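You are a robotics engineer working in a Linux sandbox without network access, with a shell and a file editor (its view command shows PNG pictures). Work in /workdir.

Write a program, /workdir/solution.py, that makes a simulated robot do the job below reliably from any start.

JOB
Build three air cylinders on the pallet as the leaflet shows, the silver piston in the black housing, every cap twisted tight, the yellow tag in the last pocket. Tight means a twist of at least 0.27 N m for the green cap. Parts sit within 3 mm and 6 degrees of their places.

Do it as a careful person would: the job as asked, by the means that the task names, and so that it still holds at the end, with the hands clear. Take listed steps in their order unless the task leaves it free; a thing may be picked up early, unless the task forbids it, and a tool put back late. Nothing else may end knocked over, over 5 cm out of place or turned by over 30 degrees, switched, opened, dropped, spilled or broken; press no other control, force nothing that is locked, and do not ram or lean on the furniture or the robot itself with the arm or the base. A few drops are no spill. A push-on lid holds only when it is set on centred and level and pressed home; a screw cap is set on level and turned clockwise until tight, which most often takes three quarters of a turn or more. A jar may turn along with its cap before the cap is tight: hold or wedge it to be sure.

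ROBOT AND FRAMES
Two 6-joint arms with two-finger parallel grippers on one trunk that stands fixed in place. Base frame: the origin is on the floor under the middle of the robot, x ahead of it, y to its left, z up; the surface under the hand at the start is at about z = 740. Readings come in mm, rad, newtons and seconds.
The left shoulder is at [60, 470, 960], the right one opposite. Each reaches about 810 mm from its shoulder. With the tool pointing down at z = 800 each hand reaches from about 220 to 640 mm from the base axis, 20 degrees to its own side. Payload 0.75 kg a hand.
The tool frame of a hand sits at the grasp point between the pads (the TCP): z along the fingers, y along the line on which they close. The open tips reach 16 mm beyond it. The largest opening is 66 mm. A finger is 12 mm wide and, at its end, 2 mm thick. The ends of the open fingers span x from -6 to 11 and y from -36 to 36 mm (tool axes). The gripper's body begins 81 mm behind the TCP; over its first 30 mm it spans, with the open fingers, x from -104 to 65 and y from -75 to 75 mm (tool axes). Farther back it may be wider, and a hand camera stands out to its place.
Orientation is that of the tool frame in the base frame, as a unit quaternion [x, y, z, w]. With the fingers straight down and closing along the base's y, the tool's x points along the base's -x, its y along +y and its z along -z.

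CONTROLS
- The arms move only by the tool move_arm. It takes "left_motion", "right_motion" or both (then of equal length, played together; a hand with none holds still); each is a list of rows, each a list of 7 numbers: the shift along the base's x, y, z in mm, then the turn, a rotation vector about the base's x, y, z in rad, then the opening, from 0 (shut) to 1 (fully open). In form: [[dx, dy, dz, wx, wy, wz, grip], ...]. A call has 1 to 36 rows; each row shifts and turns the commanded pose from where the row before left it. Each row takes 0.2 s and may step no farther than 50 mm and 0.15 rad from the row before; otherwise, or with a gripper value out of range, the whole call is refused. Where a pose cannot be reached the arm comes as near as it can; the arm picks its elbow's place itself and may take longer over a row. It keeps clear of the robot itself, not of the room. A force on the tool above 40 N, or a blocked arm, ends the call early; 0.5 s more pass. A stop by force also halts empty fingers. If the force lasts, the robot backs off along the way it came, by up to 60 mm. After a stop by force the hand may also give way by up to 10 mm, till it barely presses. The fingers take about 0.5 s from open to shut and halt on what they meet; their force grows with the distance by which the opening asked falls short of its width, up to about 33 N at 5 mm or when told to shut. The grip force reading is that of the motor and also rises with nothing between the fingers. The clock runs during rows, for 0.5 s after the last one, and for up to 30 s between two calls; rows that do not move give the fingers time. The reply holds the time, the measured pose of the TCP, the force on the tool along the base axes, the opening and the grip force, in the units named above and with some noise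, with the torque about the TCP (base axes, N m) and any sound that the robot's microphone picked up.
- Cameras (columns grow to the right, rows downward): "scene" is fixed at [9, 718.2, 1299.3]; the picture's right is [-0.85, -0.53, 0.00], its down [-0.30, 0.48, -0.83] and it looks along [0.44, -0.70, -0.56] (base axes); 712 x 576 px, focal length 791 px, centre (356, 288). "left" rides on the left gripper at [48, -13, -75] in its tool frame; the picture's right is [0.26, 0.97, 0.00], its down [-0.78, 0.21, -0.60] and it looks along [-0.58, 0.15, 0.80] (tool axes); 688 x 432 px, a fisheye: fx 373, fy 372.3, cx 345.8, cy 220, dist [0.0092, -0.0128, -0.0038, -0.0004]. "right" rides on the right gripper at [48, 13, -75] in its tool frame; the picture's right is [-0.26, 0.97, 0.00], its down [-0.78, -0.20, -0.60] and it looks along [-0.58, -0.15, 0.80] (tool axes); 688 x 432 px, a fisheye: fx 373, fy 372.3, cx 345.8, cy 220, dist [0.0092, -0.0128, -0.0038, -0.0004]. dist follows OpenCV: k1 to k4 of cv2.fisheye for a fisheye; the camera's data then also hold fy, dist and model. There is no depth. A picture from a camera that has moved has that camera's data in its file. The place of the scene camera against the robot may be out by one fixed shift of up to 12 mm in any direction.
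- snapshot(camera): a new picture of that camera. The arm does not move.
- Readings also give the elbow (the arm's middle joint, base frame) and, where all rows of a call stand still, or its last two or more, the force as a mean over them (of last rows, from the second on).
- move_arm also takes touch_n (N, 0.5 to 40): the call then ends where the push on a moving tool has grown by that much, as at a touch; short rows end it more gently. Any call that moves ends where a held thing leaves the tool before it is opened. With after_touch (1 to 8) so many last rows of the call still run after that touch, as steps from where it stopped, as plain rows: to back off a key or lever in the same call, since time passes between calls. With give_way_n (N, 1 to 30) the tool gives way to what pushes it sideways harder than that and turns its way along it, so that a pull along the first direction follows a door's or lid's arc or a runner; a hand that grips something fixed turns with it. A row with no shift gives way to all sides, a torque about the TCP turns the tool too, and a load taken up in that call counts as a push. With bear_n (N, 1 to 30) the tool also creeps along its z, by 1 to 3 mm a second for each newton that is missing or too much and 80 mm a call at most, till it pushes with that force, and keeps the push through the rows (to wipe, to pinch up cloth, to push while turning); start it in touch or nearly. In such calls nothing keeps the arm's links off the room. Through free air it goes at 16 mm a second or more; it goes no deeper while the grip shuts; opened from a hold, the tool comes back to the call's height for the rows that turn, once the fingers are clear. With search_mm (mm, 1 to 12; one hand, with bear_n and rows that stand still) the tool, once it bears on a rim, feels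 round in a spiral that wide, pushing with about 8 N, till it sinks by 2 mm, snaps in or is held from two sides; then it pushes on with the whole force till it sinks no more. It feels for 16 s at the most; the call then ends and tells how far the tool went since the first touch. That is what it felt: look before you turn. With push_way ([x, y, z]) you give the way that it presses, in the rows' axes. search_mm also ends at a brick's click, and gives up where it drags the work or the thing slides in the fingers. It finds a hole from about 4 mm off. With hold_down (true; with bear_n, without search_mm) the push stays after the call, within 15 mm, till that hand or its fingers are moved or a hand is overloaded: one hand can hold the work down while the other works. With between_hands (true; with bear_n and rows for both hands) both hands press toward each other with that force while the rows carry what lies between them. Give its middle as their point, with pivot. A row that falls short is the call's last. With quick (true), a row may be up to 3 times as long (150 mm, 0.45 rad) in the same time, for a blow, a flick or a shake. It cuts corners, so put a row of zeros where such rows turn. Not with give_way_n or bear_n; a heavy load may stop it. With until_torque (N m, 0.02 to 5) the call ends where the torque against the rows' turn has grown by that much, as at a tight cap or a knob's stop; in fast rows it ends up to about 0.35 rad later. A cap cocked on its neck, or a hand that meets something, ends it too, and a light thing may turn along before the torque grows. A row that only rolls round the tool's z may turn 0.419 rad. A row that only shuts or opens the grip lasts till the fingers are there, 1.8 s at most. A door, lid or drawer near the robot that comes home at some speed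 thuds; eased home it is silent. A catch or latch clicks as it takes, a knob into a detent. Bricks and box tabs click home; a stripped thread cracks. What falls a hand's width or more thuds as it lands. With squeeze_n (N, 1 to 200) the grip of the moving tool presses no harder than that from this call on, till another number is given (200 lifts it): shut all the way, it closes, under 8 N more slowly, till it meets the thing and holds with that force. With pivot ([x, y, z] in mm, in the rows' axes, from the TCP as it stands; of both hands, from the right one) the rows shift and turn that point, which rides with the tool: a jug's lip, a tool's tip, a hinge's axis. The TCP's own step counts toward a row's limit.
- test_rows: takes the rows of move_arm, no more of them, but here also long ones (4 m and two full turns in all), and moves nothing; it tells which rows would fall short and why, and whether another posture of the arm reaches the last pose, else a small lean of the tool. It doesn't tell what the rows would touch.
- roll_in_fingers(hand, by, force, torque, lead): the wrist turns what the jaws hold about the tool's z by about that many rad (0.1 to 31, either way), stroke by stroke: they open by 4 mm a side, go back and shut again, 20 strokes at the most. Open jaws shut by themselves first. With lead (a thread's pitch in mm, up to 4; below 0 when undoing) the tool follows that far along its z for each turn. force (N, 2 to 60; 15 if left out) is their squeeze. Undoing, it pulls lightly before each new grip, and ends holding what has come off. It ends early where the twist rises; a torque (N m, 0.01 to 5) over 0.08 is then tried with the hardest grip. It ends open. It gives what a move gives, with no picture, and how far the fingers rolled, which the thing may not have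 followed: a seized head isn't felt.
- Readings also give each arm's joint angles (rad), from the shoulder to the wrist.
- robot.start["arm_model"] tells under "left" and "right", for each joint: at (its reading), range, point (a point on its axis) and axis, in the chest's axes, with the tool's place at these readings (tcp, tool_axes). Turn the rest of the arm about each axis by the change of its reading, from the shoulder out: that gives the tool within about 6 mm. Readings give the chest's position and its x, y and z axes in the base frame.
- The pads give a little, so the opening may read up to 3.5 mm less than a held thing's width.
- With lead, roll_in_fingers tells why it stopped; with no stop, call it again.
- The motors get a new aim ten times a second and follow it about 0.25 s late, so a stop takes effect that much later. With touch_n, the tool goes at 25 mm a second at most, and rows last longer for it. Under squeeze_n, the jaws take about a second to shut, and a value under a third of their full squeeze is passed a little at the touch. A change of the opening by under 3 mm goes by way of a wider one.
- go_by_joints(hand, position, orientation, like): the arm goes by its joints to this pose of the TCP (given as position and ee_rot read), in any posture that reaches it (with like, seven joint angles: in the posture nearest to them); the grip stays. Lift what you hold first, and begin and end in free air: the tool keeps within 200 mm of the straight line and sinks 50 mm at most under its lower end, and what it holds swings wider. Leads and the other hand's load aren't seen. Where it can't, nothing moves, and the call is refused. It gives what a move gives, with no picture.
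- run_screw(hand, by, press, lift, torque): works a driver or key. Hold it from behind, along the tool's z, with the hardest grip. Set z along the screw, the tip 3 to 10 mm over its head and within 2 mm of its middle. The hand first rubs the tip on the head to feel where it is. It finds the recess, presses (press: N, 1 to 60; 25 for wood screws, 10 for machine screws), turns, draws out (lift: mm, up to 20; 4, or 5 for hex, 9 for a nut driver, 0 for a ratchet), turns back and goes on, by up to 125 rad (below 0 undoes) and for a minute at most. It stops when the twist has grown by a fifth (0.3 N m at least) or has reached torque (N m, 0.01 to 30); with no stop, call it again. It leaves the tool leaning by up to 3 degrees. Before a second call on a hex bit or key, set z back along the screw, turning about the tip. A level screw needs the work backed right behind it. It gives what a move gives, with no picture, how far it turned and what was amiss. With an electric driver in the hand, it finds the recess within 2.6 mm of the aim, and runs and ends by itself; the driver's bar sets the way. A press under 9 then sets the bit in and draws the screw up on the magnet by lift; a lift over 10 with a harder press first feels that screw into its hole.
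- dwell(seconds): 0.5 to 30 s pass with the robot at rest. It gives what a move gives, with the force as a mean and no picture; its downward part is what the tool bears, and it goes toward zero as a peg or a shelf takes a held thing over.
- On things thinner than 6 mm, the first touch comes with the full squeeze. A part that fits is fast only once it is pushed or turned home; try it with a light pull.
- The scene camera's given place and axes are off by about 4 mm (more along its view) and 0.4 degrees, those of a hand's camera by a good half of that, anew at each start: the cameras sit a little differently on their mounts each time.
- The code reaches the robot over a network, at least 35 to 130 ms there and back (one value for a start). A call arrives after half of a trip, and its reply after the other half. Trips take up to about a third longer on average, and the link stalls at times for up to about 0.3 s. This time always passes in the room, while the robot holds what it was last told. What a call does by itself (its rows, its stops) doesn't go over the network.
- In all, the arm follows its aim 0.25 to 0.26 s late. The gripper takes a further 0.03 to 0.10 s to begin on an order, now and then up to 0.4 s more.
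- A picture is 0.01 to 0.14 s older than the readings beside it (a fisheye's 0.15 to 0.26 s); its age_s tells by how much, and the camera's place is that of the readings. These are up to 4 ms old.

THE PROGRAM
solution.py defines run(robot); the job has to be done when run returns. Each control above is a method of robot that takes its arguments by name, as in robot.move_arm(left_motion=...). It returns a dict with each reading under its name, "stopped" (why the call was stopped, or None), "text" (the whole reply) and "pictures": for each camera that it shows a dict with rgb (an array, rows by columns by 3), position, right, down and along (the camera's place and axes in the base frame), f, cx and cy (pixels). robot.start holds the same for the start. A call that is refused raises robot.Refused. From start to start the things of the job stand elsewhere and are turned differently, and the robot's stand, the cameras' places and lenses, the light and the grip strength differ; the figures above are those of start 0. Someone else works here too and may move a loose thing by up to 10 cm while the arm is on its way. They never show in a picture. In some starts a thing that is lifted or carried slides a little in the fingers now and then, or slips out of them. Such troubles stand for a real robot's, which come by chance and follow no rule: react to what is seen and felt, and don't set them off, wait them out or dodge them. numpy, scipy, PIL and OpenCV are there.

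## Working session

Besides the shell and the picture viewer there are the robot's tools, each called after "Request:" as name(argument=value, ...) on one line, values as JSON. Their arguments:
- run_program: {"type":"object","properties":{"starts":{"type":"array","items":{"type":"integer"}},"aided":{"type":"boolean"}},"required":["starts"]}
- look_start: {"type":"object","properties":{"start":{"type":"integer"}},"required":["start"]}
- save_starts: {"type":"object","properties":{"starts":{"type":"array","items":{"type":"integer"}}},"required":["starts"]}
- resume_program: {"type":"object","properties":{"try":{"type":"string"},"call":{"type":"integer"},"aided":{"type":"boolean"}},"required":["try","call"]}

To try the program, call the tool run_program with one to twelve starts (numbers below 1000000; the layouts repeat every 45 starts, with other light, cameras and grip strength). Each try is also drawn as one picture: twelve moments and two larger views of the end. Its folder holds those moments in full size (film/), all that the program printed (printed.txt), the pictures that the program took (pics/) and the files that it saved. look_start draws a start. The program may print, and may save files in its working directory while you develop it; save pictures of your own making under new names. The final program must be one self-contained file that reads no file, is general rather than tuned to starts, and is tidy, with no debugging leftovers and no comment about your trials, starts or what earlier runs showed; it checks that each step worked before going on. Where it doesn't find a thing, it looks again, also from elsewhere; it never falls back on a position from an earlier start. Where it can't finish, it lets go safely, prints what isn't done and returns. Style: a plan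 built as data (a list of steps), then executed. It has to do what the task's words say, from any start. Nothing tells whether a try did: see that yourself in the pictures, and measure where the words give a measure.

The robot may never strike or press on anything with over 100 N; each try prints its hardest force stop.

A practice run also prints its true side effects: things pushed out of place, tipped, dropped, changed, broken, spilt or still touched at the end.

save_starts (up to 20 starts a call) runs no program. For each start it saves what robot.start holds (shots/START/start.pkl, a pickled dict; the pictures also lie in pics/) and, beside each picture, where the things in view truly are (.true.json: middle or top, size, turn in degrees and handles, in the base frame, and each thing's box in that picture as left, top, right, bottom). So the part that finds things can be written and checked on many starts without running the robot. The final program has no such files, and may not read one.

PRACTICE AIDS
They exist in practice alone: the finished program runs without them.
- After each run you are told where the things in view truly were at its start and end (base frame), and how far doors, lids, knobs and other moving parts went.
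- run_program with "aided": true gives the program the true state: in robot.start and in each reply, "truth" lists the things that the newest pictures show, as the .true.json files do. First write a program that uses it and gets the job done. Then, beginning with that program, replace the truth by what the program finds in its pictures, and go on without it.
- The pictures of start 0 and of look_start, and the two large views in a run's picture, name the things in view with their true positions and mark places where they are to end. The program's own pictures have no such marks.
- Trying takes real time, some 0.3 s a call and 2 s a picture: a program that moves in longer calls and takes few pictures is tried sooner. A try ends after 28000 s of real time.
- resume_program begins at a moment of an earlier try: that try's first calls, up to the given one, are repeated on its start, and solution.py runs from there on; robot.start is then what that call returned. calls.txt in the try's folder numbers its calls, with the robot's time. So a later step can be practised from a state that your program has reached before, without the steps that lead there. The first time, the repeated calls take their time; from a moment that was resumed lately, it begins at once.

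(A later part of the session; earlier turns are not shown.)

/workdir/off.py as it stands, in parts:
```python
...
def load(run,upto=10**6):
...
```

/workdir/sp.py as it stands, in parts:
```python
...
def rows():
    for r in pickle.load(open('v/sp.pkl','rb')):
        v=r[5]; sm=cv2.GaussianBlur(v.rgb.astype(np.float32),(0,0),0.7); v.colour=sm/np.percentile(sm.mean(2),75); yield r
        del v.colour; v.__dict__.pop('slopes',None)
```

```bash
cd /workdir && cat src/e_parts.py
```

```text
# ---------------------------------------------------------------------------- the parts
# A part's frame has its origin in the middle of its foot and its z along its axis.

RADIUS, HOUSING_HEIGHT, TUBE_HEIGHT, CAP_HEIGHT, CAP_PLATE = 19.9, 25.0, 23.0, 8.0, 3.6
TUBE_RADIUS, CYLINDER_HEIGHT, THIRD = 12.35, 28.8, 120 * DEG
PROUD = 4.0  # how much higher a cap stands on the housing's rim than in its seat
ON_SIDE, UPTURNED, OVERHANG = 90 * DEG, 180 * DEG, 16 * DEG
CLEAR_MARKS = 0.3
COIL_RADIUS, COIL_PITCH, WIRE_RADIUS = 6.75, 3.9, 0.62
REDDISH, GREENISH = Colour(red=(0.6, 9)), Colour(red=(-9, -0.22), blue=(-9, -0.1))
YELLOWISH, BRONZED = Colour(red=(-0.1, 0.35), blue=(-9, -0.6)), Colour(red=(0.08, 0.9), blue=(-1.6, -0.06))
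BLACK, GREY = Colour(red=(-0.45, 0.2), light=(0, 0.33)), Colour((-0.28, 0.05), (-0.08, 0.26), (0.3, 9))
TEAL = Colour((-0.7, -0.3), (0.04, 0.35), (0.3, 0.8))


def housing_outline(eye, bore, shine, contrast):
    """The rim's inner edge, the tube's top and, if it stands out, the silhouette."""
    edges = [circle(16.9, HOUSING_HEIGHT, shine), circle(TUBE_RADIUS, TUBE_HEIGHT, -shine, count=36),
             circle(bore, TUBE_HEIGHT, shine, count=36)] if eye[2] > HOUSING_HEIGHT + 0.4 * norm(eye[:2]) else []
    return np.concatenate(edges + [drum(eye, RADIUS, 0, HOUSING_HEIGHT, contrast, 60 if contrast.any() else 30)])


def piston_outline(eye, radius, contrast):
    """The silhouette; on a piston that hardly stands out, also the seal, the rod's end and its hole."""
    head, rod = drum(eye, radius, 0, 3, contrast, 30), drum(eye, 3.6, 3, 21, contrast, 16)
    if contrast.any():
        return np.concatenate([head[~crosses(eye, head, 4.1, 3, 21)], rod[~crosses(eye, rod, radius + 0.5, 0, 3)]])
    if eye[2] < 3:
        rod = rod[~crosses(eye, rod, radius + 0.5, 0, 3)]
    else:
        head = head[~crosses(eye, head, 4.1, 3, 21)]
    seal = np.concatenate([circle(radius, 0.8, LIGHT, count=70), circle(radius, 2.2, LIGHT, count=70)])
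    faces = seal[:, 2] @ unit(eye) > 0.45
    seal[:, 2] = np.sign(seal[:, 0, 2:] - 1.5) * UP
    return np.concatenate([head, rod, seal[faces]] + [circle(1.5, 21, LIGHT, count=24)] * int(unit(eye)[2] > 0.5))


@functools.lru_cache(None)
def spring_wire():
    """Points of the wire, and its direction there: four turns between two closed ends."""
    turns = np.linspace(-1, 5, 270)
    wire = np.stack([COIL_RADIUS * np.cos(2 * np.pi * turns), COIL_RADIUS * np.sin(2 * np.pi * turns),
                     0.7 + COIL_PITCH * np.clip(turns, 0, 4)], 1)
    return wire, unit(np.gradient(wire, axis=0))


def spring_outline(eye):
    """The edges of the wire where no other turn covers them, or the silhouette from where it is too fine to see."""
    if norm(eye) > 195:
        return drum(eye, 7.2, 0.5, 16.5, -BRONZE, 30)
    whole = spring_wire()[0]
    wire, along = (rows[::2] for rows in spring_wire())
    across = unit(np.cross(along, eye - wire))
    edges = np.concatenate([np.stack([wire + WIRE_RADIUS * side * across, along, side * across, 0 * wire - BRONZE], 1)
                            for side in (1, -1)])
    nearest = (unit(edges[:, 0] + 0.5 * edges[:, 2] - eye) @ unit(whole - eye).T).max(1)
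    return edges[np.arccos(np.minimum(nearest, 1)) * norm(eye - whole.mean(0)) > WIRE_RADIUS + 0.35]


def cap_outline(eye, top=CAP_HEIGHT):
    return drum(eye, RADIUS - 0.1, top - CAP_PLATE, top, -GREEN, 72)


def cylinder_outline(eye):
    """The cap's silhouette, or that of the whole if it is seen from the side."""
    if eye[2] > HOUSING_HEIGHT + 0.4 * norm(eye[:2]):
        return cap_outline(eye, CYLINDER_HEIGHT)
    return drum(eye, RADIUS, 0, CYLINDER_HEIGHT, ANY, 60)


def cylinder_skin(eye):
    """The cap's top, or the near side of its rim if it is seen from the side."""
    if eye[2] > HOUSING_HEIGHT + 0.8 * norm(eye[:2]):
        return np.r_[ring(9, CYLINDER_HEIGHT, 8), ring(17, CYLINDER_HEIGHT - 1.5)]
    rim = ring(RADIUS, CYLINDER_HEIGHT - CAP_PLATE / 2, 40)
    return rim[unit(rim[:, :2]) @ unit(eye[:2]) > 0.5]


def tag_outline(eye):
    rings = [circle(radius + 0.65 * side, 18, side * YELLOW, count=24) for radius in (9.7, 13.7) for side in (1, -1)]
    return np.concatenate([drum(eye, RADIUS, 0, 18, -YELLOW, 60)] + rings * int(eye[2] > 40))


def ring(radius, height, count=16):
    return circle(radius, height, ANY, count=count)[:, 0]


@dataclass(frozen=True, eq=False)
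class Kind:
    """A kind of part."""
    name: str
    colour: Colour
    skin: object  # the points at which it shows that colour, or what gives them for a place of the eye
    outline: callable
    profile: tuple  # radius and height of the rims on which it can rest
    grip_depth: float  # how far under its top the tips take it
    mouth: float = 0.0  # how high over the pallet its foot is as it enters its place,
    seat: float = -POCKET_DEPTH  # and once it is in
    drop: float = 0.0  # how far above its seat the fingers have to let it go
    tilts: tuple = (0.0,)  # at which it may be found,
    fallen: tuple = ()  # and further ones after a fall
    reversible: bool = False  # it may stand on either end
    rights_itself: float = 30 * DEG  # from up to this tilt
    lying_grips: tuple = ()  # how it is taken unless it stands: how far from its foot, how wide and how far askew
    phases: int = 1  # in how many turns about its axis it looks different
    least_score: float = 0.4
    crown: np.ndarray = None  # the points that still show once it is inside a housing

    @property
    def height(self):
        return self.profile[-1][1]

    @property
    def radius(self):
        return max(radius for radius, _ in self.profile)

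    @property
    def width(self):
        return 2 * self.profile[-1][0]

    @property
    def rims(self):
        return np.concatenate([ring(radius, height) for radius, height in self.profile])

    def middle(self, frame):
        return carry(frame, UP * self.height / 2)

    def depth_under(self, axes):
        """How far the part reaches below its origin when it is turned this way."""
        return max(radius * norm(axes[2, :2]) - height * axes[2, 2] for radius, height in self.profile)

    def resting(self, axes, place, level):
        """The part's frame when it rests on the level with its middle over the place."""
        return pose([*(place[:2] - axes[:2, 2] * self.height / 2), level + self.depth_under(axes)], axes)

    def off_upright(self, axes):
        return min(tilt_of(axes), np.pi - tilt_of(axes)) if self.reversible else tilt_of(axes)

    def settled(self, frame, level):
        """The frame in which the part comes to rest when it is let go in this one and tips over its lowest point."""
        if self.reversible and tilt_of(frame) > ON_SIDE:
            frame = frame @ pose(UP * self.height, rot_y(np.pi))
        tips = min((tilt - tilt_of(frame) for tilt in self.tilts + self.fallen), key=abs)
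        tipping = turn(tips * unit(np.cross(UP, frame[:3, 2])))
        pivot = min(carry(frame, self.rims), key=lambda point: point[2])
        return self.resting(tipping @ frame[:3, :3], pivot + tipping @ (self.middle(frame) - pivot), level)

    @property
    def spins(self):
        return [rot_z(2 * np.pi * k / self.phases) for k in range(self.phases)]

    def postures(self, place, level, tilts, spins=None):
        """The frames in which it may rest there at these tilts. A piston's rod may also hang over an edge."""
        frames, headings = [], np.arange(0, 180 if self.reversible else 360, 15) * DEG
        for tilt, spin in itertools.product(tilts, self.spins[:spins]):
            for heading in headings if 0 < tilt < UPTURNED else [0]:
                frames.append(self.resting(rot_z(heading) @ rot_y(tilt) @ spin, place, level))
                if ON_SIDE < tilt < UPTURNED:
                    frames.append(frames[-1] @ pose([0, 0, 0], rot_y(OVERHANG)))
        return frames


def housing(name, colour, bore, shine, contrast):
    outline = functools.partial(housing_outline, bore=bore, shine=shine, contrast=contrast)
    return Kind(name, colour, ring(18.4, 24), outline, ((RADIUS, 0), (RADIUS, HOUSING_HEIGHT)), grip_depth=11,
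                fallen=(ON_SIDE, UPTURNED), lying_grips=((14, 2 * RADIUS, 0),))


def piston(name, colour, radius, contrast, least_score):
    outline = functools.partial(piston_outline, radius=radius, contrast=contrast)
    return Kind(name, colour, np.r_[ring(radius - 2, 3, 8), ring(1, 10, 4), ring(1, 16, 4)], outline,
                ((radius, 0), (radius, 3), (3.6, 21)), grip_depth=7, mouth=19, seat=-1, drop=10,
                tilts=(0, ON_SIDE + np.arctan2(radius - 3.6, 18)), least_score=least_score, crown=ring(2.4, 21),
                lying_grips=((13.5, 7.2, 0), (1.5, 2 * radius, 0), (10.5, 21.5, 90 * DEG)))


RED_HOUSING = housing("red housing", REDDISH, 10.5, np.array([1.0, 0, 0]), -RED)
BLACK_HOUSING = housing("black housing", BLACK, 8.5, LIGHT, LIGHT)
SILVER_HOUSING = housing("silver housing", GREY, 10.5, LIGHT, ANY)
BLACK_PISTON = piston("black piston", BLACK, 9.5, LIGHT, least_score=0.4)
SILVER_PISTON = piston("silver piston", GREY, 7.5, ANY, least_score=0.22)
SPRING = Kind("spring", BRONZED, spring_wire()[0][::9], spring_outline, ((7.5, 0), (7.5, 17)), grip_depth=6,
              mouth=20, seat=2.5, drop=10, tilts=(0, ON_SIDE), reversible=True, rights_itself=21 * DEG,
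              lying_grips=((8.5, 15, 0), (8.5, 17, 90 * DEG)), phases=6, least_score=0.1, crown=ring(COIL_RADIUS, 16.4))
CAP = Kind("green cap", GREENISH, ring(9, CAP_HEIGHT), cap_outline,
           ((16.4, 0), (RADIUS, CAP_HEIGHT - CAP_PLATE), (RADIUS, CAP_HEIGHT)), grip_depth=3.8, mouth=21, seat=16.8,
           fallen=(UPTURNED,), rights_itself=82 * DEG, lying_grips=((6.5, 2 * RADIUS, 0),))
TAG = Kind("yellow tag", YELLOWISH, ring(17, 18), tag_outline, ((RADIUS, 0), (RADIUS, 18)), grip_depth=8,
           fallen=(ON_SIDE,), lying_grips=((12, 2 * RADIUS, 0),), least_score=0.25)
CYLINDER = Kind("cylinder", GREENISH, cylinder_skin, cylinder_outline, ((RADIUS, 0), (RADIUS, CYLINDER_HEIGHT)),
                grip_depth=19, fallen=(ON_SIDE,), rights_itself=42 * DEG, lying_grips=((15, 2 * RADIUS, 0),))
POCKET = Kind("pocket", Colour(), ring(10, 0), lambda eye: circle(POCKET_RADIUS, 0, LIGHT, count=80),
              ((POCKET_RADIUS, 0),), grip_depth=0, seat=0)


@dataclass(eq=False)
class Part:
    kind: Kind
    frame: np.ndarray
    level: float
    score: float = 1.0

    @property
    def middle(self):
        return self.kind.middle(self.frame)

    @property
    def upright(self):
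        return tilt_of(self.frame) < 30 * DEG

    @property
    def lying(self):
        return 30 * DEG < tilt_of(self.frame) < UPTURNED - 30 * DEG

    @property
    def believed(self):
        return self.score > self.kind.least_score


def refit(view, kind, frame, shift, lift, tilt, reaches=(4, 3, 2.5)):
    """Fits the part's outline near this frame, from which it may be off by about so much."""
    covariance, axis = spread(shift, shift, lift, tilt, tilt, 0.12 * norm(frame[:2, 2]) + 0.001), frame[:3, 2]
    covariance[3:, 3:] += np.outer(axis, axis) * 0.4 ** 2 * (kind.phases > 1)
    return fit_outline([view], kind.outline, frame, covariance, reaches)


def turn_of_marks(view, frame, radius, height, half_width):
    """The yaw, up to a third of a turn, of three light marks on this circle of the frame, and how clear they are."""
    angles = np.arange(360) * DEG
    centre = carry(frame, UP * height)
    outward = np.stack([np.cos(angles), np.sin(angles)], 1)
    pixels = view.project(centre + radius * np.c_[outward, -outward @ frame[:2, 2]])
    light, shown = np.log(sample(view.colour, pixels)[:, 0] + 0.05), 1.0 * view.shows(pixels)

    def mean_about(half):
        total, count = (ndimage.uniform_filter1d(row, 2 * half + 1, mode="wrap") for row in (light * shown, shown))
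        return total / np.maximum(count, 1e-3)

    clear = (shown * (mean_about(half_width) - mean_about(3 * half_width))).reshape(3, 120).sum(0)
    return angles[np.argmax(clear)], clear.max()


def green_all_round(view, frame, height):
    """Whether the cap at this height over the frame lacks its white marks, as one that is upside down does."""
    pixels = view.project(carry(frame, ring(14.5, height, 360)))
    red, green, _ = sample(view.colour, pixels).T + 0.02
    tints = np.log(red / green)[view.shows(pixels)]
    return len(tints) > 200 and np.sum(tints > 0.5 * np.median(tints)) < 5


def covers_tube(view, kind, frame):
    """Whether the piston or spring shows over the tube of the housing in this frame, as one that is not down does."""
    radii = (11.5, 12.5, 13.5) if kind is SPRING else [(kind.radius + 1 + TUBE_RADIUS) / 2]
    pixels = view.project(carry(frame, np.concatenate([ring(radius, TUBE_HEIGHT, 60) for radius in radii])))
    colours = sample(view.colour, pixels)
    stands_out = norm(np.log((colours + 0.02) / (np.median(colours, 0) + 0.02))) > 0.8
    return np.mean(kind.colour.covers(colours) & view.shows(pixels) & (stands_out | (kind is SPRING))) > 0.045


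def best_frame(views, kind, frames, reach):
    """Of these frames, each shifted by up to reach mm, the one that the views bear out best, and its score."""
    step = max(reach / 16, 1.2 / max(view.pixels_per_mm(frames[0][:3, 3]) for view in views))
    ticks = step * np.arange(-np.ceil(reach / step), np.ceil(reach / step) + 1)
    shifts = np.array([(x, y, 0) for x in ticks for y in ticks])
    best = -1.0, frames[0]
    for frame in frames:
        total, weight = 0, 0.3
        for view in views:
            scores, share = outline_scores(view, kind.outline, frame, shifts)
            skin = carry(frame, kind.skin(carry(inverse(frame), view.eye)) if callable(kind.skin) else kind.skin)
            pixels = view.project(skin[view.sees(skin)]) + view.drift(frame[:3, 3], shifts)
            if pixels.size:
                scores *= np.minimum(kind.colour.covers(sample(view.colour, pixels)).mean(1) / 0.8, 1)
            if len(views) > 1:
                scores = cv2.blur(cv2.dilate(scores.reshape(len(ticks), -1), np.ones((4, 4))), (2, 2)).ravel()
            total, weight = total + scores * share ** 2, weight + share ** 2
        if total.max() / weight > best[0]:
            best = total.max() / weight, shifted(frame, shifts[np.argmax(total)])
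    return best


def locate(view, kind, frame, reach, lift, tilt, heights=(0,)):
    """Seeks the part within reach of this frame, at these heights over it. Returns its fit."""
    frames = [shifted(frame, height * UP) @ pose([0, 0, 0], spin) for height in heights for spin in kind.spins]
    score, found = best_frame([view], kind, frames, reach)
    return refit(view, kind, found if score > 0.1 else frame, 1.0, lift, tilt, (6, 4, 3, 2.5))


def locate_capped(view, frame, reach):
    """The cylinder's frame, shifted to where the view shows the middle of its cap, which may be proud and cocked."""
    foot = UP * (CYLINDER_HEIGHT - CAP_HEIGHT)
    fit = locate(view, CAP, frame @ pose(foot), reach, 2.0, 0.08, (0, PROUD / 2, PROUD))
    dev.log('  capped', fit.matched, fit.shown, twist_between(frame @ pose(foot), fit.frame) * [1, 1, 1, 57, 57, 57], dev.theta(fit.frame[:3, 3]))  #DBG
    plate = UP * (CAP_HEIGHT - CAP_PLATE / 2)
    return replace(fit, frame=shifted(frame, carry(fit.frame, plate) - carry(frame, foot + plate)))
```

```bash
cd /workdir && cat src/c_arm.py
```

```text
# ---------------------------------------------------------------------------- the arms

UPPER_ARM, FOREARM, HAND, ELBOW_OFFSET = 305.85, 300.0, 199.8, 0.196
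JOINT_LOW = np.array([-3.0, -1.75, 0.42, -2.9, 0.2, -2.95])
JOINT_HIGH = np.array([3.0, 1.21, 3.0, 2.9, 2.15, 2.95])
EASY_LOW, EASY_HIGH = np.array([-2.0, -1.2, 1.0, -2.0, 0.7, -2.2]), np.array([2.0, 1.0, 2.8, 2.0, 1.9, 2.2])
EASY_SCALE = np.array([0.4, 0.2, 0.15, 0.4, 0.15, 0.4])
SHOULDER, ELBOW, WRIST = 1, 2, [3, 4]
# How far each joint trails its command and sags under it, in all postures and for each mm of reach.
PLAY, PLAY_PER_MM = np.array([1.0, 1.7, 6.3, 3.7, 4.5, 2.0]) / 1000, np.array([0, 2.5e-5, 0, 0, 0, 0])
SAG, SAG_PER_MM = np.array([0, 0, 0.010, 0, 0, 0]), np.array([0, 4e-5, 0, 0, 0, 0])
# A dying shake that frees the elbow's and the wrist's joints and leaves them near their command.
SHAKE = np.outer([-30, 20, -14, 9, -5, 0], [0, 0, -0.75, 0.65, 1, 0]) / 1000
MAX_OPENING = 66.0
TIP = np.array([3.6, 0.0, 16.5])

# One finger, from its pad outward: the corners of its body and the lines of its silhouette.
FINGER_BODY = np.array([[8.6, 0, 16.6], [8.6, 2.3, 16.6], [-1.4, -0.3, 16.6], [-1.4, 2.3, 16.6],
                        [17, 0, -25], [16, 18, -20], [-16, 0, -25], [-16, 18, -20]])
FINGER_ROOT = np.array([[15, 0, -24], [16, 18, -22], [-16, 0, -22], [-16, 18, -22], [22, 3, -38], [23, 30, -36],
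                        [-24, 0, -58], [-24, 30, -58], [25, 0, -58], [25, 30, -58]])
FINGER_LINES = [([5.22, -0.24, 16.55], [-1.18, -0.26, 16.55], [0, -1, 1], LIGHT, 8),
                ([-1.18, -0.26, 16.55], [-15.9, 3.78, -24.45], [-0.3, -1, 0], LIGHT, 20),
                ([8.44, 2.22, 16.55], [15.83, 17.14, -19.45], [1, 0.5, 1], LIGHT, 20)]


def on_both_fingers(points, opening):
    return [(np.asarray(points) + [0, opening / 2, 0]) * [1, side, 1] for side in (1, -1)]


def finger_outline(opening):
    outline = np.concatenate([line(*edge) for edge in FINGER_LINES])
    outline[:, 0, 1] += opening / 2
    mirrored = outline.copy()
    mirrored[:, :3, 1] *= -1
    return np.concatenate([outline, mirrored])


class Arm:
    """One arm: its kinematics, its readings and moves that allow for the friction in its joints."""

    def __init__(self, robot, name):
        self.robot, self.name = robot, name
        self.side = 1 if name == "left" else -1
        self.shoulder = np.add(robot.start["chest position"], robot.start["arm_model"][name]["point"][1])
        self.errors = np.zeros(12)
        self.take_reading(robot.start)
        self.home = shifted(self.read, [0, 40 * self.side, 0])
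        self.mount = inverse(self.read) @ View(robot.start["pictures"][name]).camera
        self.command = self.aim(self.backward(self.read))
        self.grip = min(1.0, self.opening / MAX_OPENING)

    def take_reading(self, reply):
        self.read = pose(reply[self.name + "_position"], Rotation.from_quat(reply[self.name + "_ee_rot"]).as_matrix())
        self.joints = np.delete(reply[self.name + "_joint angles"], 2)
        self.opening = reply[self.name + "_grip_width"]
        self.force = np.array(reply[self.name + "_force"])  #DBG
        self.moment = np.array(reply[self.name + "_moment"])

    def forward(self, joints):
        base = rot_z(-self.side * joints[0])
        forearm = base @ rot_y(joints[1] + joints[2])
        wrist = self.shoulder + UPPER_ARM * base @ rot_y(joints[1] + ELBOW_OFFSET)[:, 2] + FOREARM * forearm[:, 2]
        axes = forearm @ rot_z(-self.side * joints[3]) @ rot_y(joints[4]) @ rot_z(-self.side * joints[5])
        return pose(wrist + HAND * axes[:, 2], axes)

    def backward(self, tool):
        """The joints, elbow up, that bring the tool nearest to this pose."""
        wrist = tool[:3, 3] - HAND * tool[:3, 2] - self.shoulder
        bend = np.arccos(np.clip((wrist @ wrist - UPPER_ARM ** 2 - FOREARM ** 2) / (2 * UPPER_ARM * FOREARM), -1, 1))
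        swing = np.arctan2(wrist[1], wrist[0])
        raised = np.arctan2(norm(wrist[:2]), wrist[2]) - np.arctan2(FOREARM * np.sin(bend),
                                                                    UPPER_ARM + FOREARM * np.cos(bend))
        rest = (rot_z(swing) @ rot_y(raised + bend)).T @ tool[:3, :3]
        return np.array([-self.side * swing, raised - ELBOW_OFFSET, bend + ELBOW_OFFSET,
                         -self.side * np.arctan2(rest[1, 2], rest[0, 2]), np.arccos(np.clip(rest[2, 2], -1, 1)),
                         -self.side * np.arctan2(rest[2, 1], -rest[2, 0])])

    def correction(self, joints, errors=None):
        """What turns a read pose into the true one, given the errors of the joints and of the shoulder's seat."""
        errors = self.errors if errors is None else errors
        seat = nudged(pose(self.shoulder), errors[6:]) @ pose(-self.shoulder)
        return seat @ self.forward(joints + errors[:6]) @ inverse(self.forward(joints))

    @property
    def tool(self):
        return self.correction(self.joints) @ self.read

    def as_read(self, tool):
        read = tool
        for _ in range(3):
            read = inverse(self.correction(self.backward(read))) @ tool
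        return read

    def strain(self, tool):
        """A cost that grows as the pose stretches the arm out or brings its joints near their ends."""
        joints = self.backward(tool) - self.errors[:6]
        if np.any(joints < JOINT_LOW) or np.any(joints > JOINT_HIGH):
            return np.inf
        return np.sum((np.maximum(np.maximum(EASY_LOW - joints, joints - EASY_HIGH), 0) / EASY_SCALE) ** 2)

    def bearing(self, point):
        return np.arctan2(point[1] - self.shoulder[1], point[0] - self.shoulder[0])

    def aim(self, joints, way=0.0):
        """The command that brings the arm to these joints, each coming this way (-1 to 1)."""
        reach = norm((self.forward(joints)[:3, 3] - self.shoulder)[:2])
        return self.forward(joints + (PLAY + PLAY_PER_MM * reach) * way - SAG - SAG_PER_MM * reach)

    def send(self, commands, rest=0):
        """Moves the commanded pose through these poses. Returns why it stopped, if it did."""
        rows = []
        for command in commands:
            for passed in stretch(self.command, command, 48.0):
                rows.append([*map(float, twist_between(self.command, passed)), self.grip])
                self.command = passed
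        rows += [[0.0] * 6 + [self.grip]] * rest
        for first in range(0, len(rows), 36):
            reply = self.robot.move_arm(**{self.name + "_motion": rows[first:first + 36]})
            for arm in (self, self.other):
                arm.take_reading(reply)
                if reply["stopped"]:
                    arm.command = arm.aim(arm.backward(arm.read))
            if reply["stopped"]:
                return reply["stopped"]
        return None

    def course(self, path):
        """Commands that lead the joints along the path, first taking up their play wherever they turn round."""
        commands, joints, way = [], self.backward(self.read), None
        for wanted in path:
            before, way = way, np.clip((wanted - joints) / (0.004 if way is None else 0.002), -1, 1)
            if before is None or abs(way - before)[SHOULDER] > 1:
                commands.append(self.aim(joints, way))
            commands.append(self.aim(wanted, way))
            joints = wanted
        return commands

    def drive(self, commands, joints, rest=0, trust=0.6):
        """Sends commands that should end at these joints, and learns from where they really end."""
        stopped = self.send(commands, rest)
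        if stopped:
            raise Setback(f"the {self.name} arm was stopped: {stopped}")
        self.command = nudged(self.command, trust * twist_between(self.forward(joints), self.read))

    def joints_along(self, tools, step):
        corners = [self.read] + [self.as_read(tool) for tool in tools]
        return [self.backward(passed) for start, end in zip(corners, corners[1:])
                for passed in stretch(start, end, step)]

    def move(self, *tools, step=40.0, rest=0, trust=0.6):
        """Goes along straight lines by these true poses, and eases into the last."""
        path = self.joints_along(tools, step)
        before = path[-2] if len(path) > 1 else self.backward(self.read)
        if abs(path[-1] - before).max() > 0.03:
            path.insert(-1, 0.3 * before + 0.7 * path[-1])
        self.drive(self.course(path), path[-1], rest, trust)

    def swing(self, start, end):
        """Joints along the way on which all of them turn evenly, a row apart."""
        frames = [self.forward(joints) for joints in np.linspace(start, end, 9)]
        steps = np.array([twist_between(*pair) for pair in zip(frames, frames[1:])])
        count = 8 * max(norm(steps[:, :3]).max() / 44, norm(steps[:, 3:]).max() / 0.135)
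        return list(np.linspace(start, end, int(count) + 2)[1:])

    def follow(self, path, rest=0):
        """Goes along these joints, and eases into the last."""
        before = path[-2] if len(path) > 1 else self.backward(self.read)
        if abs(path[-1] - before).max() > 0.03:
            path = path[:-1] + [0.3 * before + 0.7 * path[-1], path[-1]]
        self.drive(self.course(path), path[-1], rest)

    def place_of(self, joints, point):
        return carry(self.correction(joints) @ self.forward(joints), point)

    def solve(self, point, target, free):
        """The joints that bring this point of the tool to the target when only the free ones move."""
        joints = self.backward(self.read)
        for _ in range(3):
            place = self.place_of(joints, point)
            slopes = np.stack([self.place_of(joints + 1e-4 * axis, point) - place for axis in np.eye(6)[free]], 1)
            joints[free] += 1e-4 * np.linalg.lstsq(slopes, target - place, rcond=None)[0]
        return joints

    def hover(self, tool, height):
        """The pose from which the shoulder alone brings the tool down by about this height."""
        joints = self.backward(tool)
        joints[SHOULDER] -= height / norm((tool[:3, 3] - self.shoulder)[:2])
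        return self.forward(joints)

    def line_up(self, point, target, tolerance, by=SHOULDER, tries=7):
        """Sets the wrist so that the shoulder alone will bring this point of the tool down on the target.

        By the elbow, the point is brought right to the target.
        """
        for _ in range(tries):
            joints = self.backward(self.read)
            change = (self.solve(point, target, [by, *WRIST]) - joints) * (SHAKE[0] != 0)
            astray = abs(change) * [0, 0, 2 * HAND, HAND, HAND, 0] > tolerance
            if not astray.any() or (by == ELBOW and norm(self.place_of(joints, point) - target) < tolerance):
                return
            joints += change * astray
            self.drive([self.aim(joints + shake * astray) for shake in SHAKE], joints, trust=0.5)

    def sink(self, point, height, step=4.0):
        """The joints along which the shoulder alone brings this point of the tool to that height."""
        start, end = self.backward(self.read), self.backward(self.read)
        place = self.place_of(start, point)
        for _ in range(3):
            end[SHOULDER] += (self.place_of(end, point)[2] - height) / norm((place - self.shoulder)[:2])
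        return list(np.linspace(start, end, int(np.ceil(abs(place[2] - height) / step)) + 1)[1:])

    def relax(self):
        """Takes the push off the joints, so that none creeps on later."""
        self.send([self.aim(self.backward(self.read))])

    def want_opening(self, opening):
        self.grip = float(np.clip(opening / MAX_OPENING, 0, 1))

    def set_opening(self, opening):
        self.want_opening(opening)
        self.send([], rest=1)

    def raised(self, tool, height):
        """The pose lifted till the whole hand is above this height, and drawn in if the arm is too short for that."""
        tool = shifted(tool, UP * max(0, height - carry(tool, hand_points(self.side, 66))[:, 2].min()))
        for _ in range(30):
            if self.backward(tool)[ELBOW] > 0.6:
                break
            tool = shifted(tool, -5 * rot_z(self.bearing(tool[:3, 3] - HAND * tool[:3, 2]))[:, 0])
        return tool

    def route(self, goal, height, bow):
        """Joints on the way up to the height, across in a bow toward the robot, and down to the goal."""
        goal = self.as_read(goal)
        start, end = self.raised(self.read, height), self.raised(goal, height)
        swing = self.swing(self.backward(start), self.backward(end))
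        bows = bow * np.sin(np.linspace(0, np.pi, len(swing) + 1)[1:])
        across = [shifted(self.forward(joints), [-back, 0, 0]) for joints, back in zip(swing, bows)]
        legs = stretch(self.read, start, 35), [self.raised(tool, height) for tool in across], stretch(end, goal, 35)
        return [[self.backward(passed) for passed in leg] for leg in legs]

    def look(self):
        """A picture by the hand's camera, with the readings that place it."""
        view = View(self.robot.snapshot(camera=self.name)["pictures"][self.name])
        view.arm, view.joints, view.read, view.opening = self, self.joints, self.read, self.opening
        self.place(view)
        self.hide_fingers(view)
        return view

    def place(self, view):
        view.camera = self.correction(view.joints) @ view.read @ self.mount

    def hide_fingers(self, view):
        view.free = np.ones_like(view.free)
        for body in on_both_fingers(FINGER_BODY, view.opening) + on_both_fingers(FINGER_ROOT, view.opening):
            view.hide(carry(view.camera @ inverse(self.mount), body), margin=4)

    def find_fingers(self, views):
        """Works out how the camera truly sits on the hand from the open fingers in its pictures."""
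        view = copy.copy(views[0])
        view.camera, view.free = self.mount, np.ones_like(view.free)
        view.colour = np.max([other.colour for other in views], axis=0)
        fit = fit_outline([view], lambda eye: finger_outline(view.opening), np.eye(4),
                          spread(3, 3, 3, 0.003, 0.003, 0.003), (30, 20, 12, 7, 4, 3), faint=0.12)
        if fit.share < 0.6:
            raise Setback(f"the {self.name} fingers do not show clearly")
        self.mount = inverse(fit.frame) @ self.mount
        for view in views:
            self.place(view)
            self.hide_fingers(view)
```

Request:
save_starts(starts=[2000,2001,2002,2003,2004,2005,2006,2007,2008,2009,2010,2011,2012,2013,2014,2015,2016,2017,2018,2019])

```text
shots/2000: start.pkl, pics/000_scene.true.json, pics/000_right.true.json, pics/000_left.true.json
shots/2001: start.pkl, pics/000_scene.true.json, pics/000_right.true.json, pics/000_left.true.json
shots/2002: start.pkl, pics/000_scene.true.json, pics/000_right.true.json, pics/000_left.true.json
shots/2003: start.pkl, pics/000_scene.true.json, pics/000_right.true.json, pics/000_left.true.json
shots/2004: start.pkl, pics/000_scene.true.json, pics/000_right.true.json, pics/000_left.true.json
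shots/2005: start.pkl, pics/000_scene.true.json, pics/000_right.true.json, pics/000_left.true.json
shots/2006: start.pkl, pics/000_scene.true.json, pics/000_right.true.json, pics/000_left.true.json
shots/2007: start.pkl, pics/000_scene.true.json, pics/000_right.true.json, pics/000_left.true.json
shots/2008: start.pkl, pics/000_scene.true.json, pics/000_right.true.json, pics/000_left.true.json
shots/2009: start.pkl, pics/000_scene.true.json, pics/000_right.true.json, pics/000_left.true.json
shots/2010: start.pkl, pics/000_scene.true.json, pics/000_right.true.json, pics/000_left.true.json
shots/2011: start.pkl, pics/000_scene.true.json, pics/000_right.true.json, pics/000_left.true.json
shots/2012: start.pkl, pics/000_scene.true.json, pics/000_right.true.json, pics/000_left.true.json
shots/2013: start.pkl, pics/000_scene.true.json, pics/000_right.true.json, pics/000_left.true.json
shots/2014: start.pkl, pics/000_scene.true.json, pics/000_right.true.json, pics/000_left.true.json
shots/2015: start.pkl, pics/000_scene.true.json, pics/000_right.true.json, pics/000_left.true.json
shots/2016: start.pkl, pics/000_scene.true.json, pics/000_right.true.json, pics/000_left.true.json
shots/2017: start.pkl, pics/000_scene.true.json, pics/000_right.true.json, pics/000_left.true.json
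shots/2018: start.pkl, pics/000_scene.true.json, pics/000_right.true.json, pics/000_left.true.json
shots/2019: start.pkl, pics/000_scene.true.json, pics/000_right.true.json, pics/000_left.true.json
```

```bash
cd /workdir; ls shots | tr '\n' ' '; ls shots/2000 shots/2000/pics; head -c 700 shots/2000/pics/*scene.true.json; cat dev.py
```

```text
0 1 10 11 12 13 135 136 14 15 16 17 18 19 2 20 2000 2001 2002 2003 2004 2005 2006 2007 2008 2009 2010 2011 2012 2013 2014 2015 2016 2017 2018 2019 21 22 23 24 25 26 27 28 29 3 30 31 32 33 34 35 36 37 38 39 4 40 41 42 43 44 45 46 47 48 49 5 6 7 8 9 90 91 shots/2000:
pics
start.pkl

shots/2000/pics:
000_left.json
000_left.png
000_left.true.json
000_right.json
000_right.png
000_right.true.json
000_scene.json
000_scene.png
000_scene.true.json
{"time_s": 0.0, "things": [{"name": "assembly pallet", "centre": [410.0, 81.0, 757.0], "size": [172.0, 128.0, 35.0], "yaw": -91.0, "tilt": 0, "foot_top_z": [740.0, 775.0], "box": [245, 263, 386, 411]}, {"name": "red housing", "centre": [272.0, 64.0, 752.0], "size": [40.0, 40.0, 25.0], "yaw": -115.0, "tilt": 0, "foot_top_z": [740.0, 765.0], "box": [177, 362, 218, 405]}, {"name": "black piston", "centre": [331.0, -51.0, 750.0], "size": [19.0, 19.0, 21.0], "yaw": 28.0, "tilt": 0, "foot_top_z": [740.0, 761.0], "box": [270, 447, 289, 469]}, {"name": "bronze spring", "centre": [517.0, 15.0, 748.0], "size": [15.0, 15.0, 17.0], "yaw": 83.0, "tilt": 0, "foot_top_z": [740.0, 757.0], "box": [415, 348, """development harness: records calls, can fast-forward through a recorded try"""
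import pickle, glob, os, sys, time, numpy as np, cv2
np.set_printoptions(precision=2,suppress=True,linewidth=200)
_log=None
def log(*a):
    global _log
    if _log is None: _log=open('log.txt','w')
    print(*a,file=_log,flush=True)
def pack(r):
    r=dict(r); r.pop('text',None) if not r.get('stopped') else None
    if r.get('pictures'): r['pictures']={k:{**p,'rgb':cv2.imencode('.png',np.asarray(p['rgb']))[1]} for k,p in r['pictures'].items()}
    return r
def unpack(r):
    r=dict(r); r.setdefault('text','')
    if r.get('pictures'): r['pictures']={k:{**p,'rgb':cv2.imdecode(p['rgb'],1)} for k,p in r['pictures'].items()}
    return r
def records(run):
    out=[]; f=open(f'/workdir/runs/{run}/rec.pkl','rb')
    while True:
        try: out.append(pickle.load(f))
        except Exception: return out
class End(BaseException): pass
class Rec:
    class Refused(Exception): pass
    def __init__(s,robot,replay=None,save=True):
        s.spent={}; s.robot=robot; s.n=0; s.f=open('rec.pkl','wb') if save else None; s.old=[]
        if robot is not None: s.Refused=robot.Refused
        if replay: s.old=records(replay[0])[:replay[1]+1]; s.start=unpack(s.old[0][2])
        else: s.start=robot.start
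        s.last=s.start; s.truth=s.start.get('truth'); s.put('start',{},s.start)
    def put(s,n,k,r):
        if s.f: pickle.dump((n,k,pack(r)),s.f); s.f.flush()
    def __getattr__(s,name):
        def call(**k):
            s.n+=1
            if s.n<len(s.old):
                if s.old[s.n][0]!=name: log('REPLAY MISMATCH',s.n,name,s.old[s.n][0]); raise End()
                r=unpack(s.old[s.n][2]); k=s.old[s.n][1]
            elif s.robot is None: raise End()
            else:
                t0=time.time(); r=getattr(s.robot,name)(**k); s.spent[name]=s.spent.get(name,0)+time.time()-t0
            s.put(name,k,r); s.truth=r.get('truth',s.truth)
            if 'time' in r: s.last=r
            return r
        return call
def ticket(tag):
    """a different small number for each try that runs with this tag"""
    os.makedirs('/workdir/tickets',exist_ok=True)
    for i in range(1000):
        try: os.close(os.open(f'/workdir/tickets/{tag}_{i}',os.O_CREAT|os.O_EXCL)); return i
        except FileExistsError: pass
STEPS,LAG=24,0.075
R=None; T0=time.time()
def start(robot):
    global R,T0
    T0=time.time(); rp=None
    if os.path.exists('/workdir/replay.txt'): a=open('/workdir/replay.txt').read().split(); rp=(a[0],int(a[1]))
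    R=Rec(robot,rp); return R
def n(): return R.n
def clock(): return 'call %d sim %.0f real %.0f'%(R.n,R.last['time'],time.time()-T0)
def sound():
    t=R.last.get('text',''); return [l for l in t.split('\n') if 'sound' in l.lower() or 'heard' in l.lower()] or ''
def near(p,r=25):
    return ' | '.join('%s %s y%s t%s'%(t['name'],[int(x) for x in t['centre']],t.get('yaw'),t.get('tilt')) for t in (R.truth or []) if np.linalg.norm(np.subtract(t['centre'],p))<r and 'holder' not in t['name'])
PEEK=True
def peek(arm):
    if PEEK: R.snapshot(camera=arm.name)
def keep(tag,view,**k):
    """saves a view with its context for offline work"""
    import copy
    v=copy.copy(view); d={a:getattr(v,a) for a in('camera','focal','centre','dist')}; d['rgb']=cv2.imencode('.png',v.rgb)[1]; d['free']=np.packbits(v.free)
    d['tool']=v.camera@np.linalg.inv(v.arm.mount); d['arm']=v.arm.name
    with open('kept.pkl','ab') as f: pickle.dump((tag,R.n,d,k,R.truth),f)

VAR=None
def variant(name):
    global VAR
    if VAR is None:
        import json; tag,table=json.load(open('/workdir/variants.json')); VAR=table[ticket(tag)%len(table)]; log('VARIANT',VAR)
    return VAR.get(name,0)
def theta(p):
    T=[t for t in (R.truth or []) if np.linalg.norm(np.subtract(t['centre'],p))<45]; h=[t for t in T if 'housing' in t['name']]; c=[t for t in T if 'green' in t['name']]
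    if not(h and c): return 'unseen'
    h,c=h[0],c[0]; return 'THETA %.0f dz %.0f tilt %s %s housing yaw %s'%((h['yaw']+60-c['yaw']+30)%120-30,c['centre'][2]-h['centre'][2],h['tilt'],c['tilt'],h['yaw'])
DONE=set(); RNG=np.random.default_rng()
def offset(kind,pocket):
    """a deliberate error at the first try of each piston and spring"""
    if not(kind.drop and variant('offset')) or (kind.name,pocket) in DONE: return 0
    DONE.add((kind.name,pocket)); size=RNG.choice(variant('offset')); a=RNG.uniform(0,2*np.pi); log('OFFSET',kind.name,pocket,size,'%.0f'%np.degrees(a))
    return size*np.array([np.cos(a),np.sin(a),0])
def prepare(builder): pass
```

```bash
cd /workdir && cat > odd.py <<'E'
import json,glob,collections,sys
c=collections.Counter(); rows=[]
for d in sorted(glob.glob('shots/*'),key=lambda d:int(d.split('/')[1])):
    T={}
    for f in glob.glob(d+'/pics/*.true.json'):
        for t in json.load(open(f))['things']:
            if 'centre' in t: T[(t['name'],tuple(t['centre']))]=t
    n=0
    for (name,p),t in T.items():
        if any(k in name for k in('housing','piston','spring','tag','cap')) and 'holder' not in name:
            n+=1; key=(name.split()[-1],p[2],round(t.get('tilt',0)/10)*10); c[key]+=1; rows.append((d,name,p,t.get('tilt'),key))
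    if n!=13: print(d,'shows',n,end='; ')
print(); print(len(glob.glob('shots/*')))
for k in sorted(c): print(k,c[k], [(r[0][6:],r[2],r[3]) for r in rows if r[4]==k] if c[k]<5 else '')
import numpy as np
P=np.array([r[2] for r in rows]); print(P.min(0),P.max(0))
E
python odd.py
```

```text
74
('cap', 765.0, 0) 222 
('housing', 752.0, 0) 222 
('piston', 744.0, 120) 6 
('piston', 746.0, 100) 5 
('piston', 747.0, 110) 13 
('piston', 750.0, 0) 161 
('piston', 764.0, 0) 37 
('spring', 747.0, 90) 12 
('spring', 748.0, 0) 184 
('spring', 762.0, 0) 26 
('tag', 749.0, 0) 74 
[ 204. -314.  744.] [625. 396. 765.]
```

```bash
cd /workdir && sed -i 's/if c\[k\]<5/if c[k]<8/' odd.py && python odd.py | grep -E "744|746"; ls runs | tr '\n' ' ' | cut -c1-6000 | tail -c 2500
```

```text
('piston', 744.0, 120) 6 [('0', (398.0, -125.0, 744.0), 124), ('34', (533.0, -226.0, 744.0), 124), ('45', (398.0, -125.0, 744.0), 124), ('90', (398.0, -125.0, 744.0), 124), ('135', (398.0, -125.0, 744.0), 124), ('2014', (533.0, -226.0, 744.0), 124)]
('piston', 746.0, 100) 5 [('4', (473.0, -59.0, 746.0), 102), ('5', (412.0, -216.0, 746.0), 102), ('19', (370.0, 27.0, 746.0), 102), ('43', (463.0, -86.0, 746.0), 102), ('49', (473.0, -59.0, 746.0), 102)]
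[ 204. -314.  744.] [625. 396. 765.]
 012_start11 013_start101 013_start11 013_start146 013_start56 014_start101 014_start11 014_start146 014_start191 014_start236 014_start56 015_start101 015_start11 015_start56 016_start101 016_start11 016_start146 016_start191 016_start236 016_start56 017_start101 017_start11 017_start146 017_start191 017_start236 017_start56 018_start11 019_start11 020_start11 021_start11 022_start11 023_start11 024_start11 025_start11 026_start11 027_start0 027_start12 027_start19 027_start2 027_start25 027_start27 027_start4 027_start5 027_start6 027_start9 028_start1 028_start10 028_start16 028_start20 028_start26 028_start29 028_start35 028_start38 028_start4 028_start42 028_start43 028_start5 029_start11 029_start2 030_start11 031_start11 032_start11 032_start2 032_start6 033_start11 033_start2 034_start2 035_start11 035_start2 035_start6 035_start9 036_start0 036_start1 036_start11 036_start13 036_start2 036_start3 036_start4 036_start5 036_start6 036_start7 036_start8 036_start9 037_start0 037_start10 037_start12 037_start14 037_start15 037_start16 037_start17 037_start18 037_start19 037_start20 037_start7 037_start9 038_start14 038_start19 038_start20 038_start21 038_start22 038_start23 038_start24 038_start28 038_start30 038_start34 038_start43 038_start44 039_start11 039_start12 039_start14 039_start2 039_start3 039_start6 039_start7 039_start8 040_start31 040_start32 040_start33 040_start34 040_start35 040_start36 040_start37 040_start38 040_start39 040_start40 040_start41 040_start42 041_start12 041_start2 041_start33 041_start7 042_start12 042_start2 042_start33 042_start7 043_start15 043_start16 043_start18 043_start2 043_start25 043_start26 043_start27 043_start29 043_start33 043_start34 043_start42 043_start43 044_start10 044_start13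 044_start18 044_start20 044_start21 044_start24 044_start28 044_start3 044_start30 044_start34 044_start44 044_start8 045_start0 045_start1 045_start11 045_start12 045_start13 045_start18 045_start34 045_start4 045_start5 045_start6 045_start7 045_start9 046_start1004 046_start1005 046_start1006 046_start1007 046_start1008 046_start1009 046_start1010 046_start1011 046_start1012 046_start1013 046_start1014 046_start1015 047_start26 047_start27 047_start29 047_start31 047_start32 047_start33 047_start35 047_start36 047_start37 047_start38 047_start39 047_start40 048_start1016 048_start1017 048_start1018 048_start1019 048_start1020 048_start1021 048_start1022 048_start1023 048_start1024 048_start1025 048_start1026 048_start1027 
```

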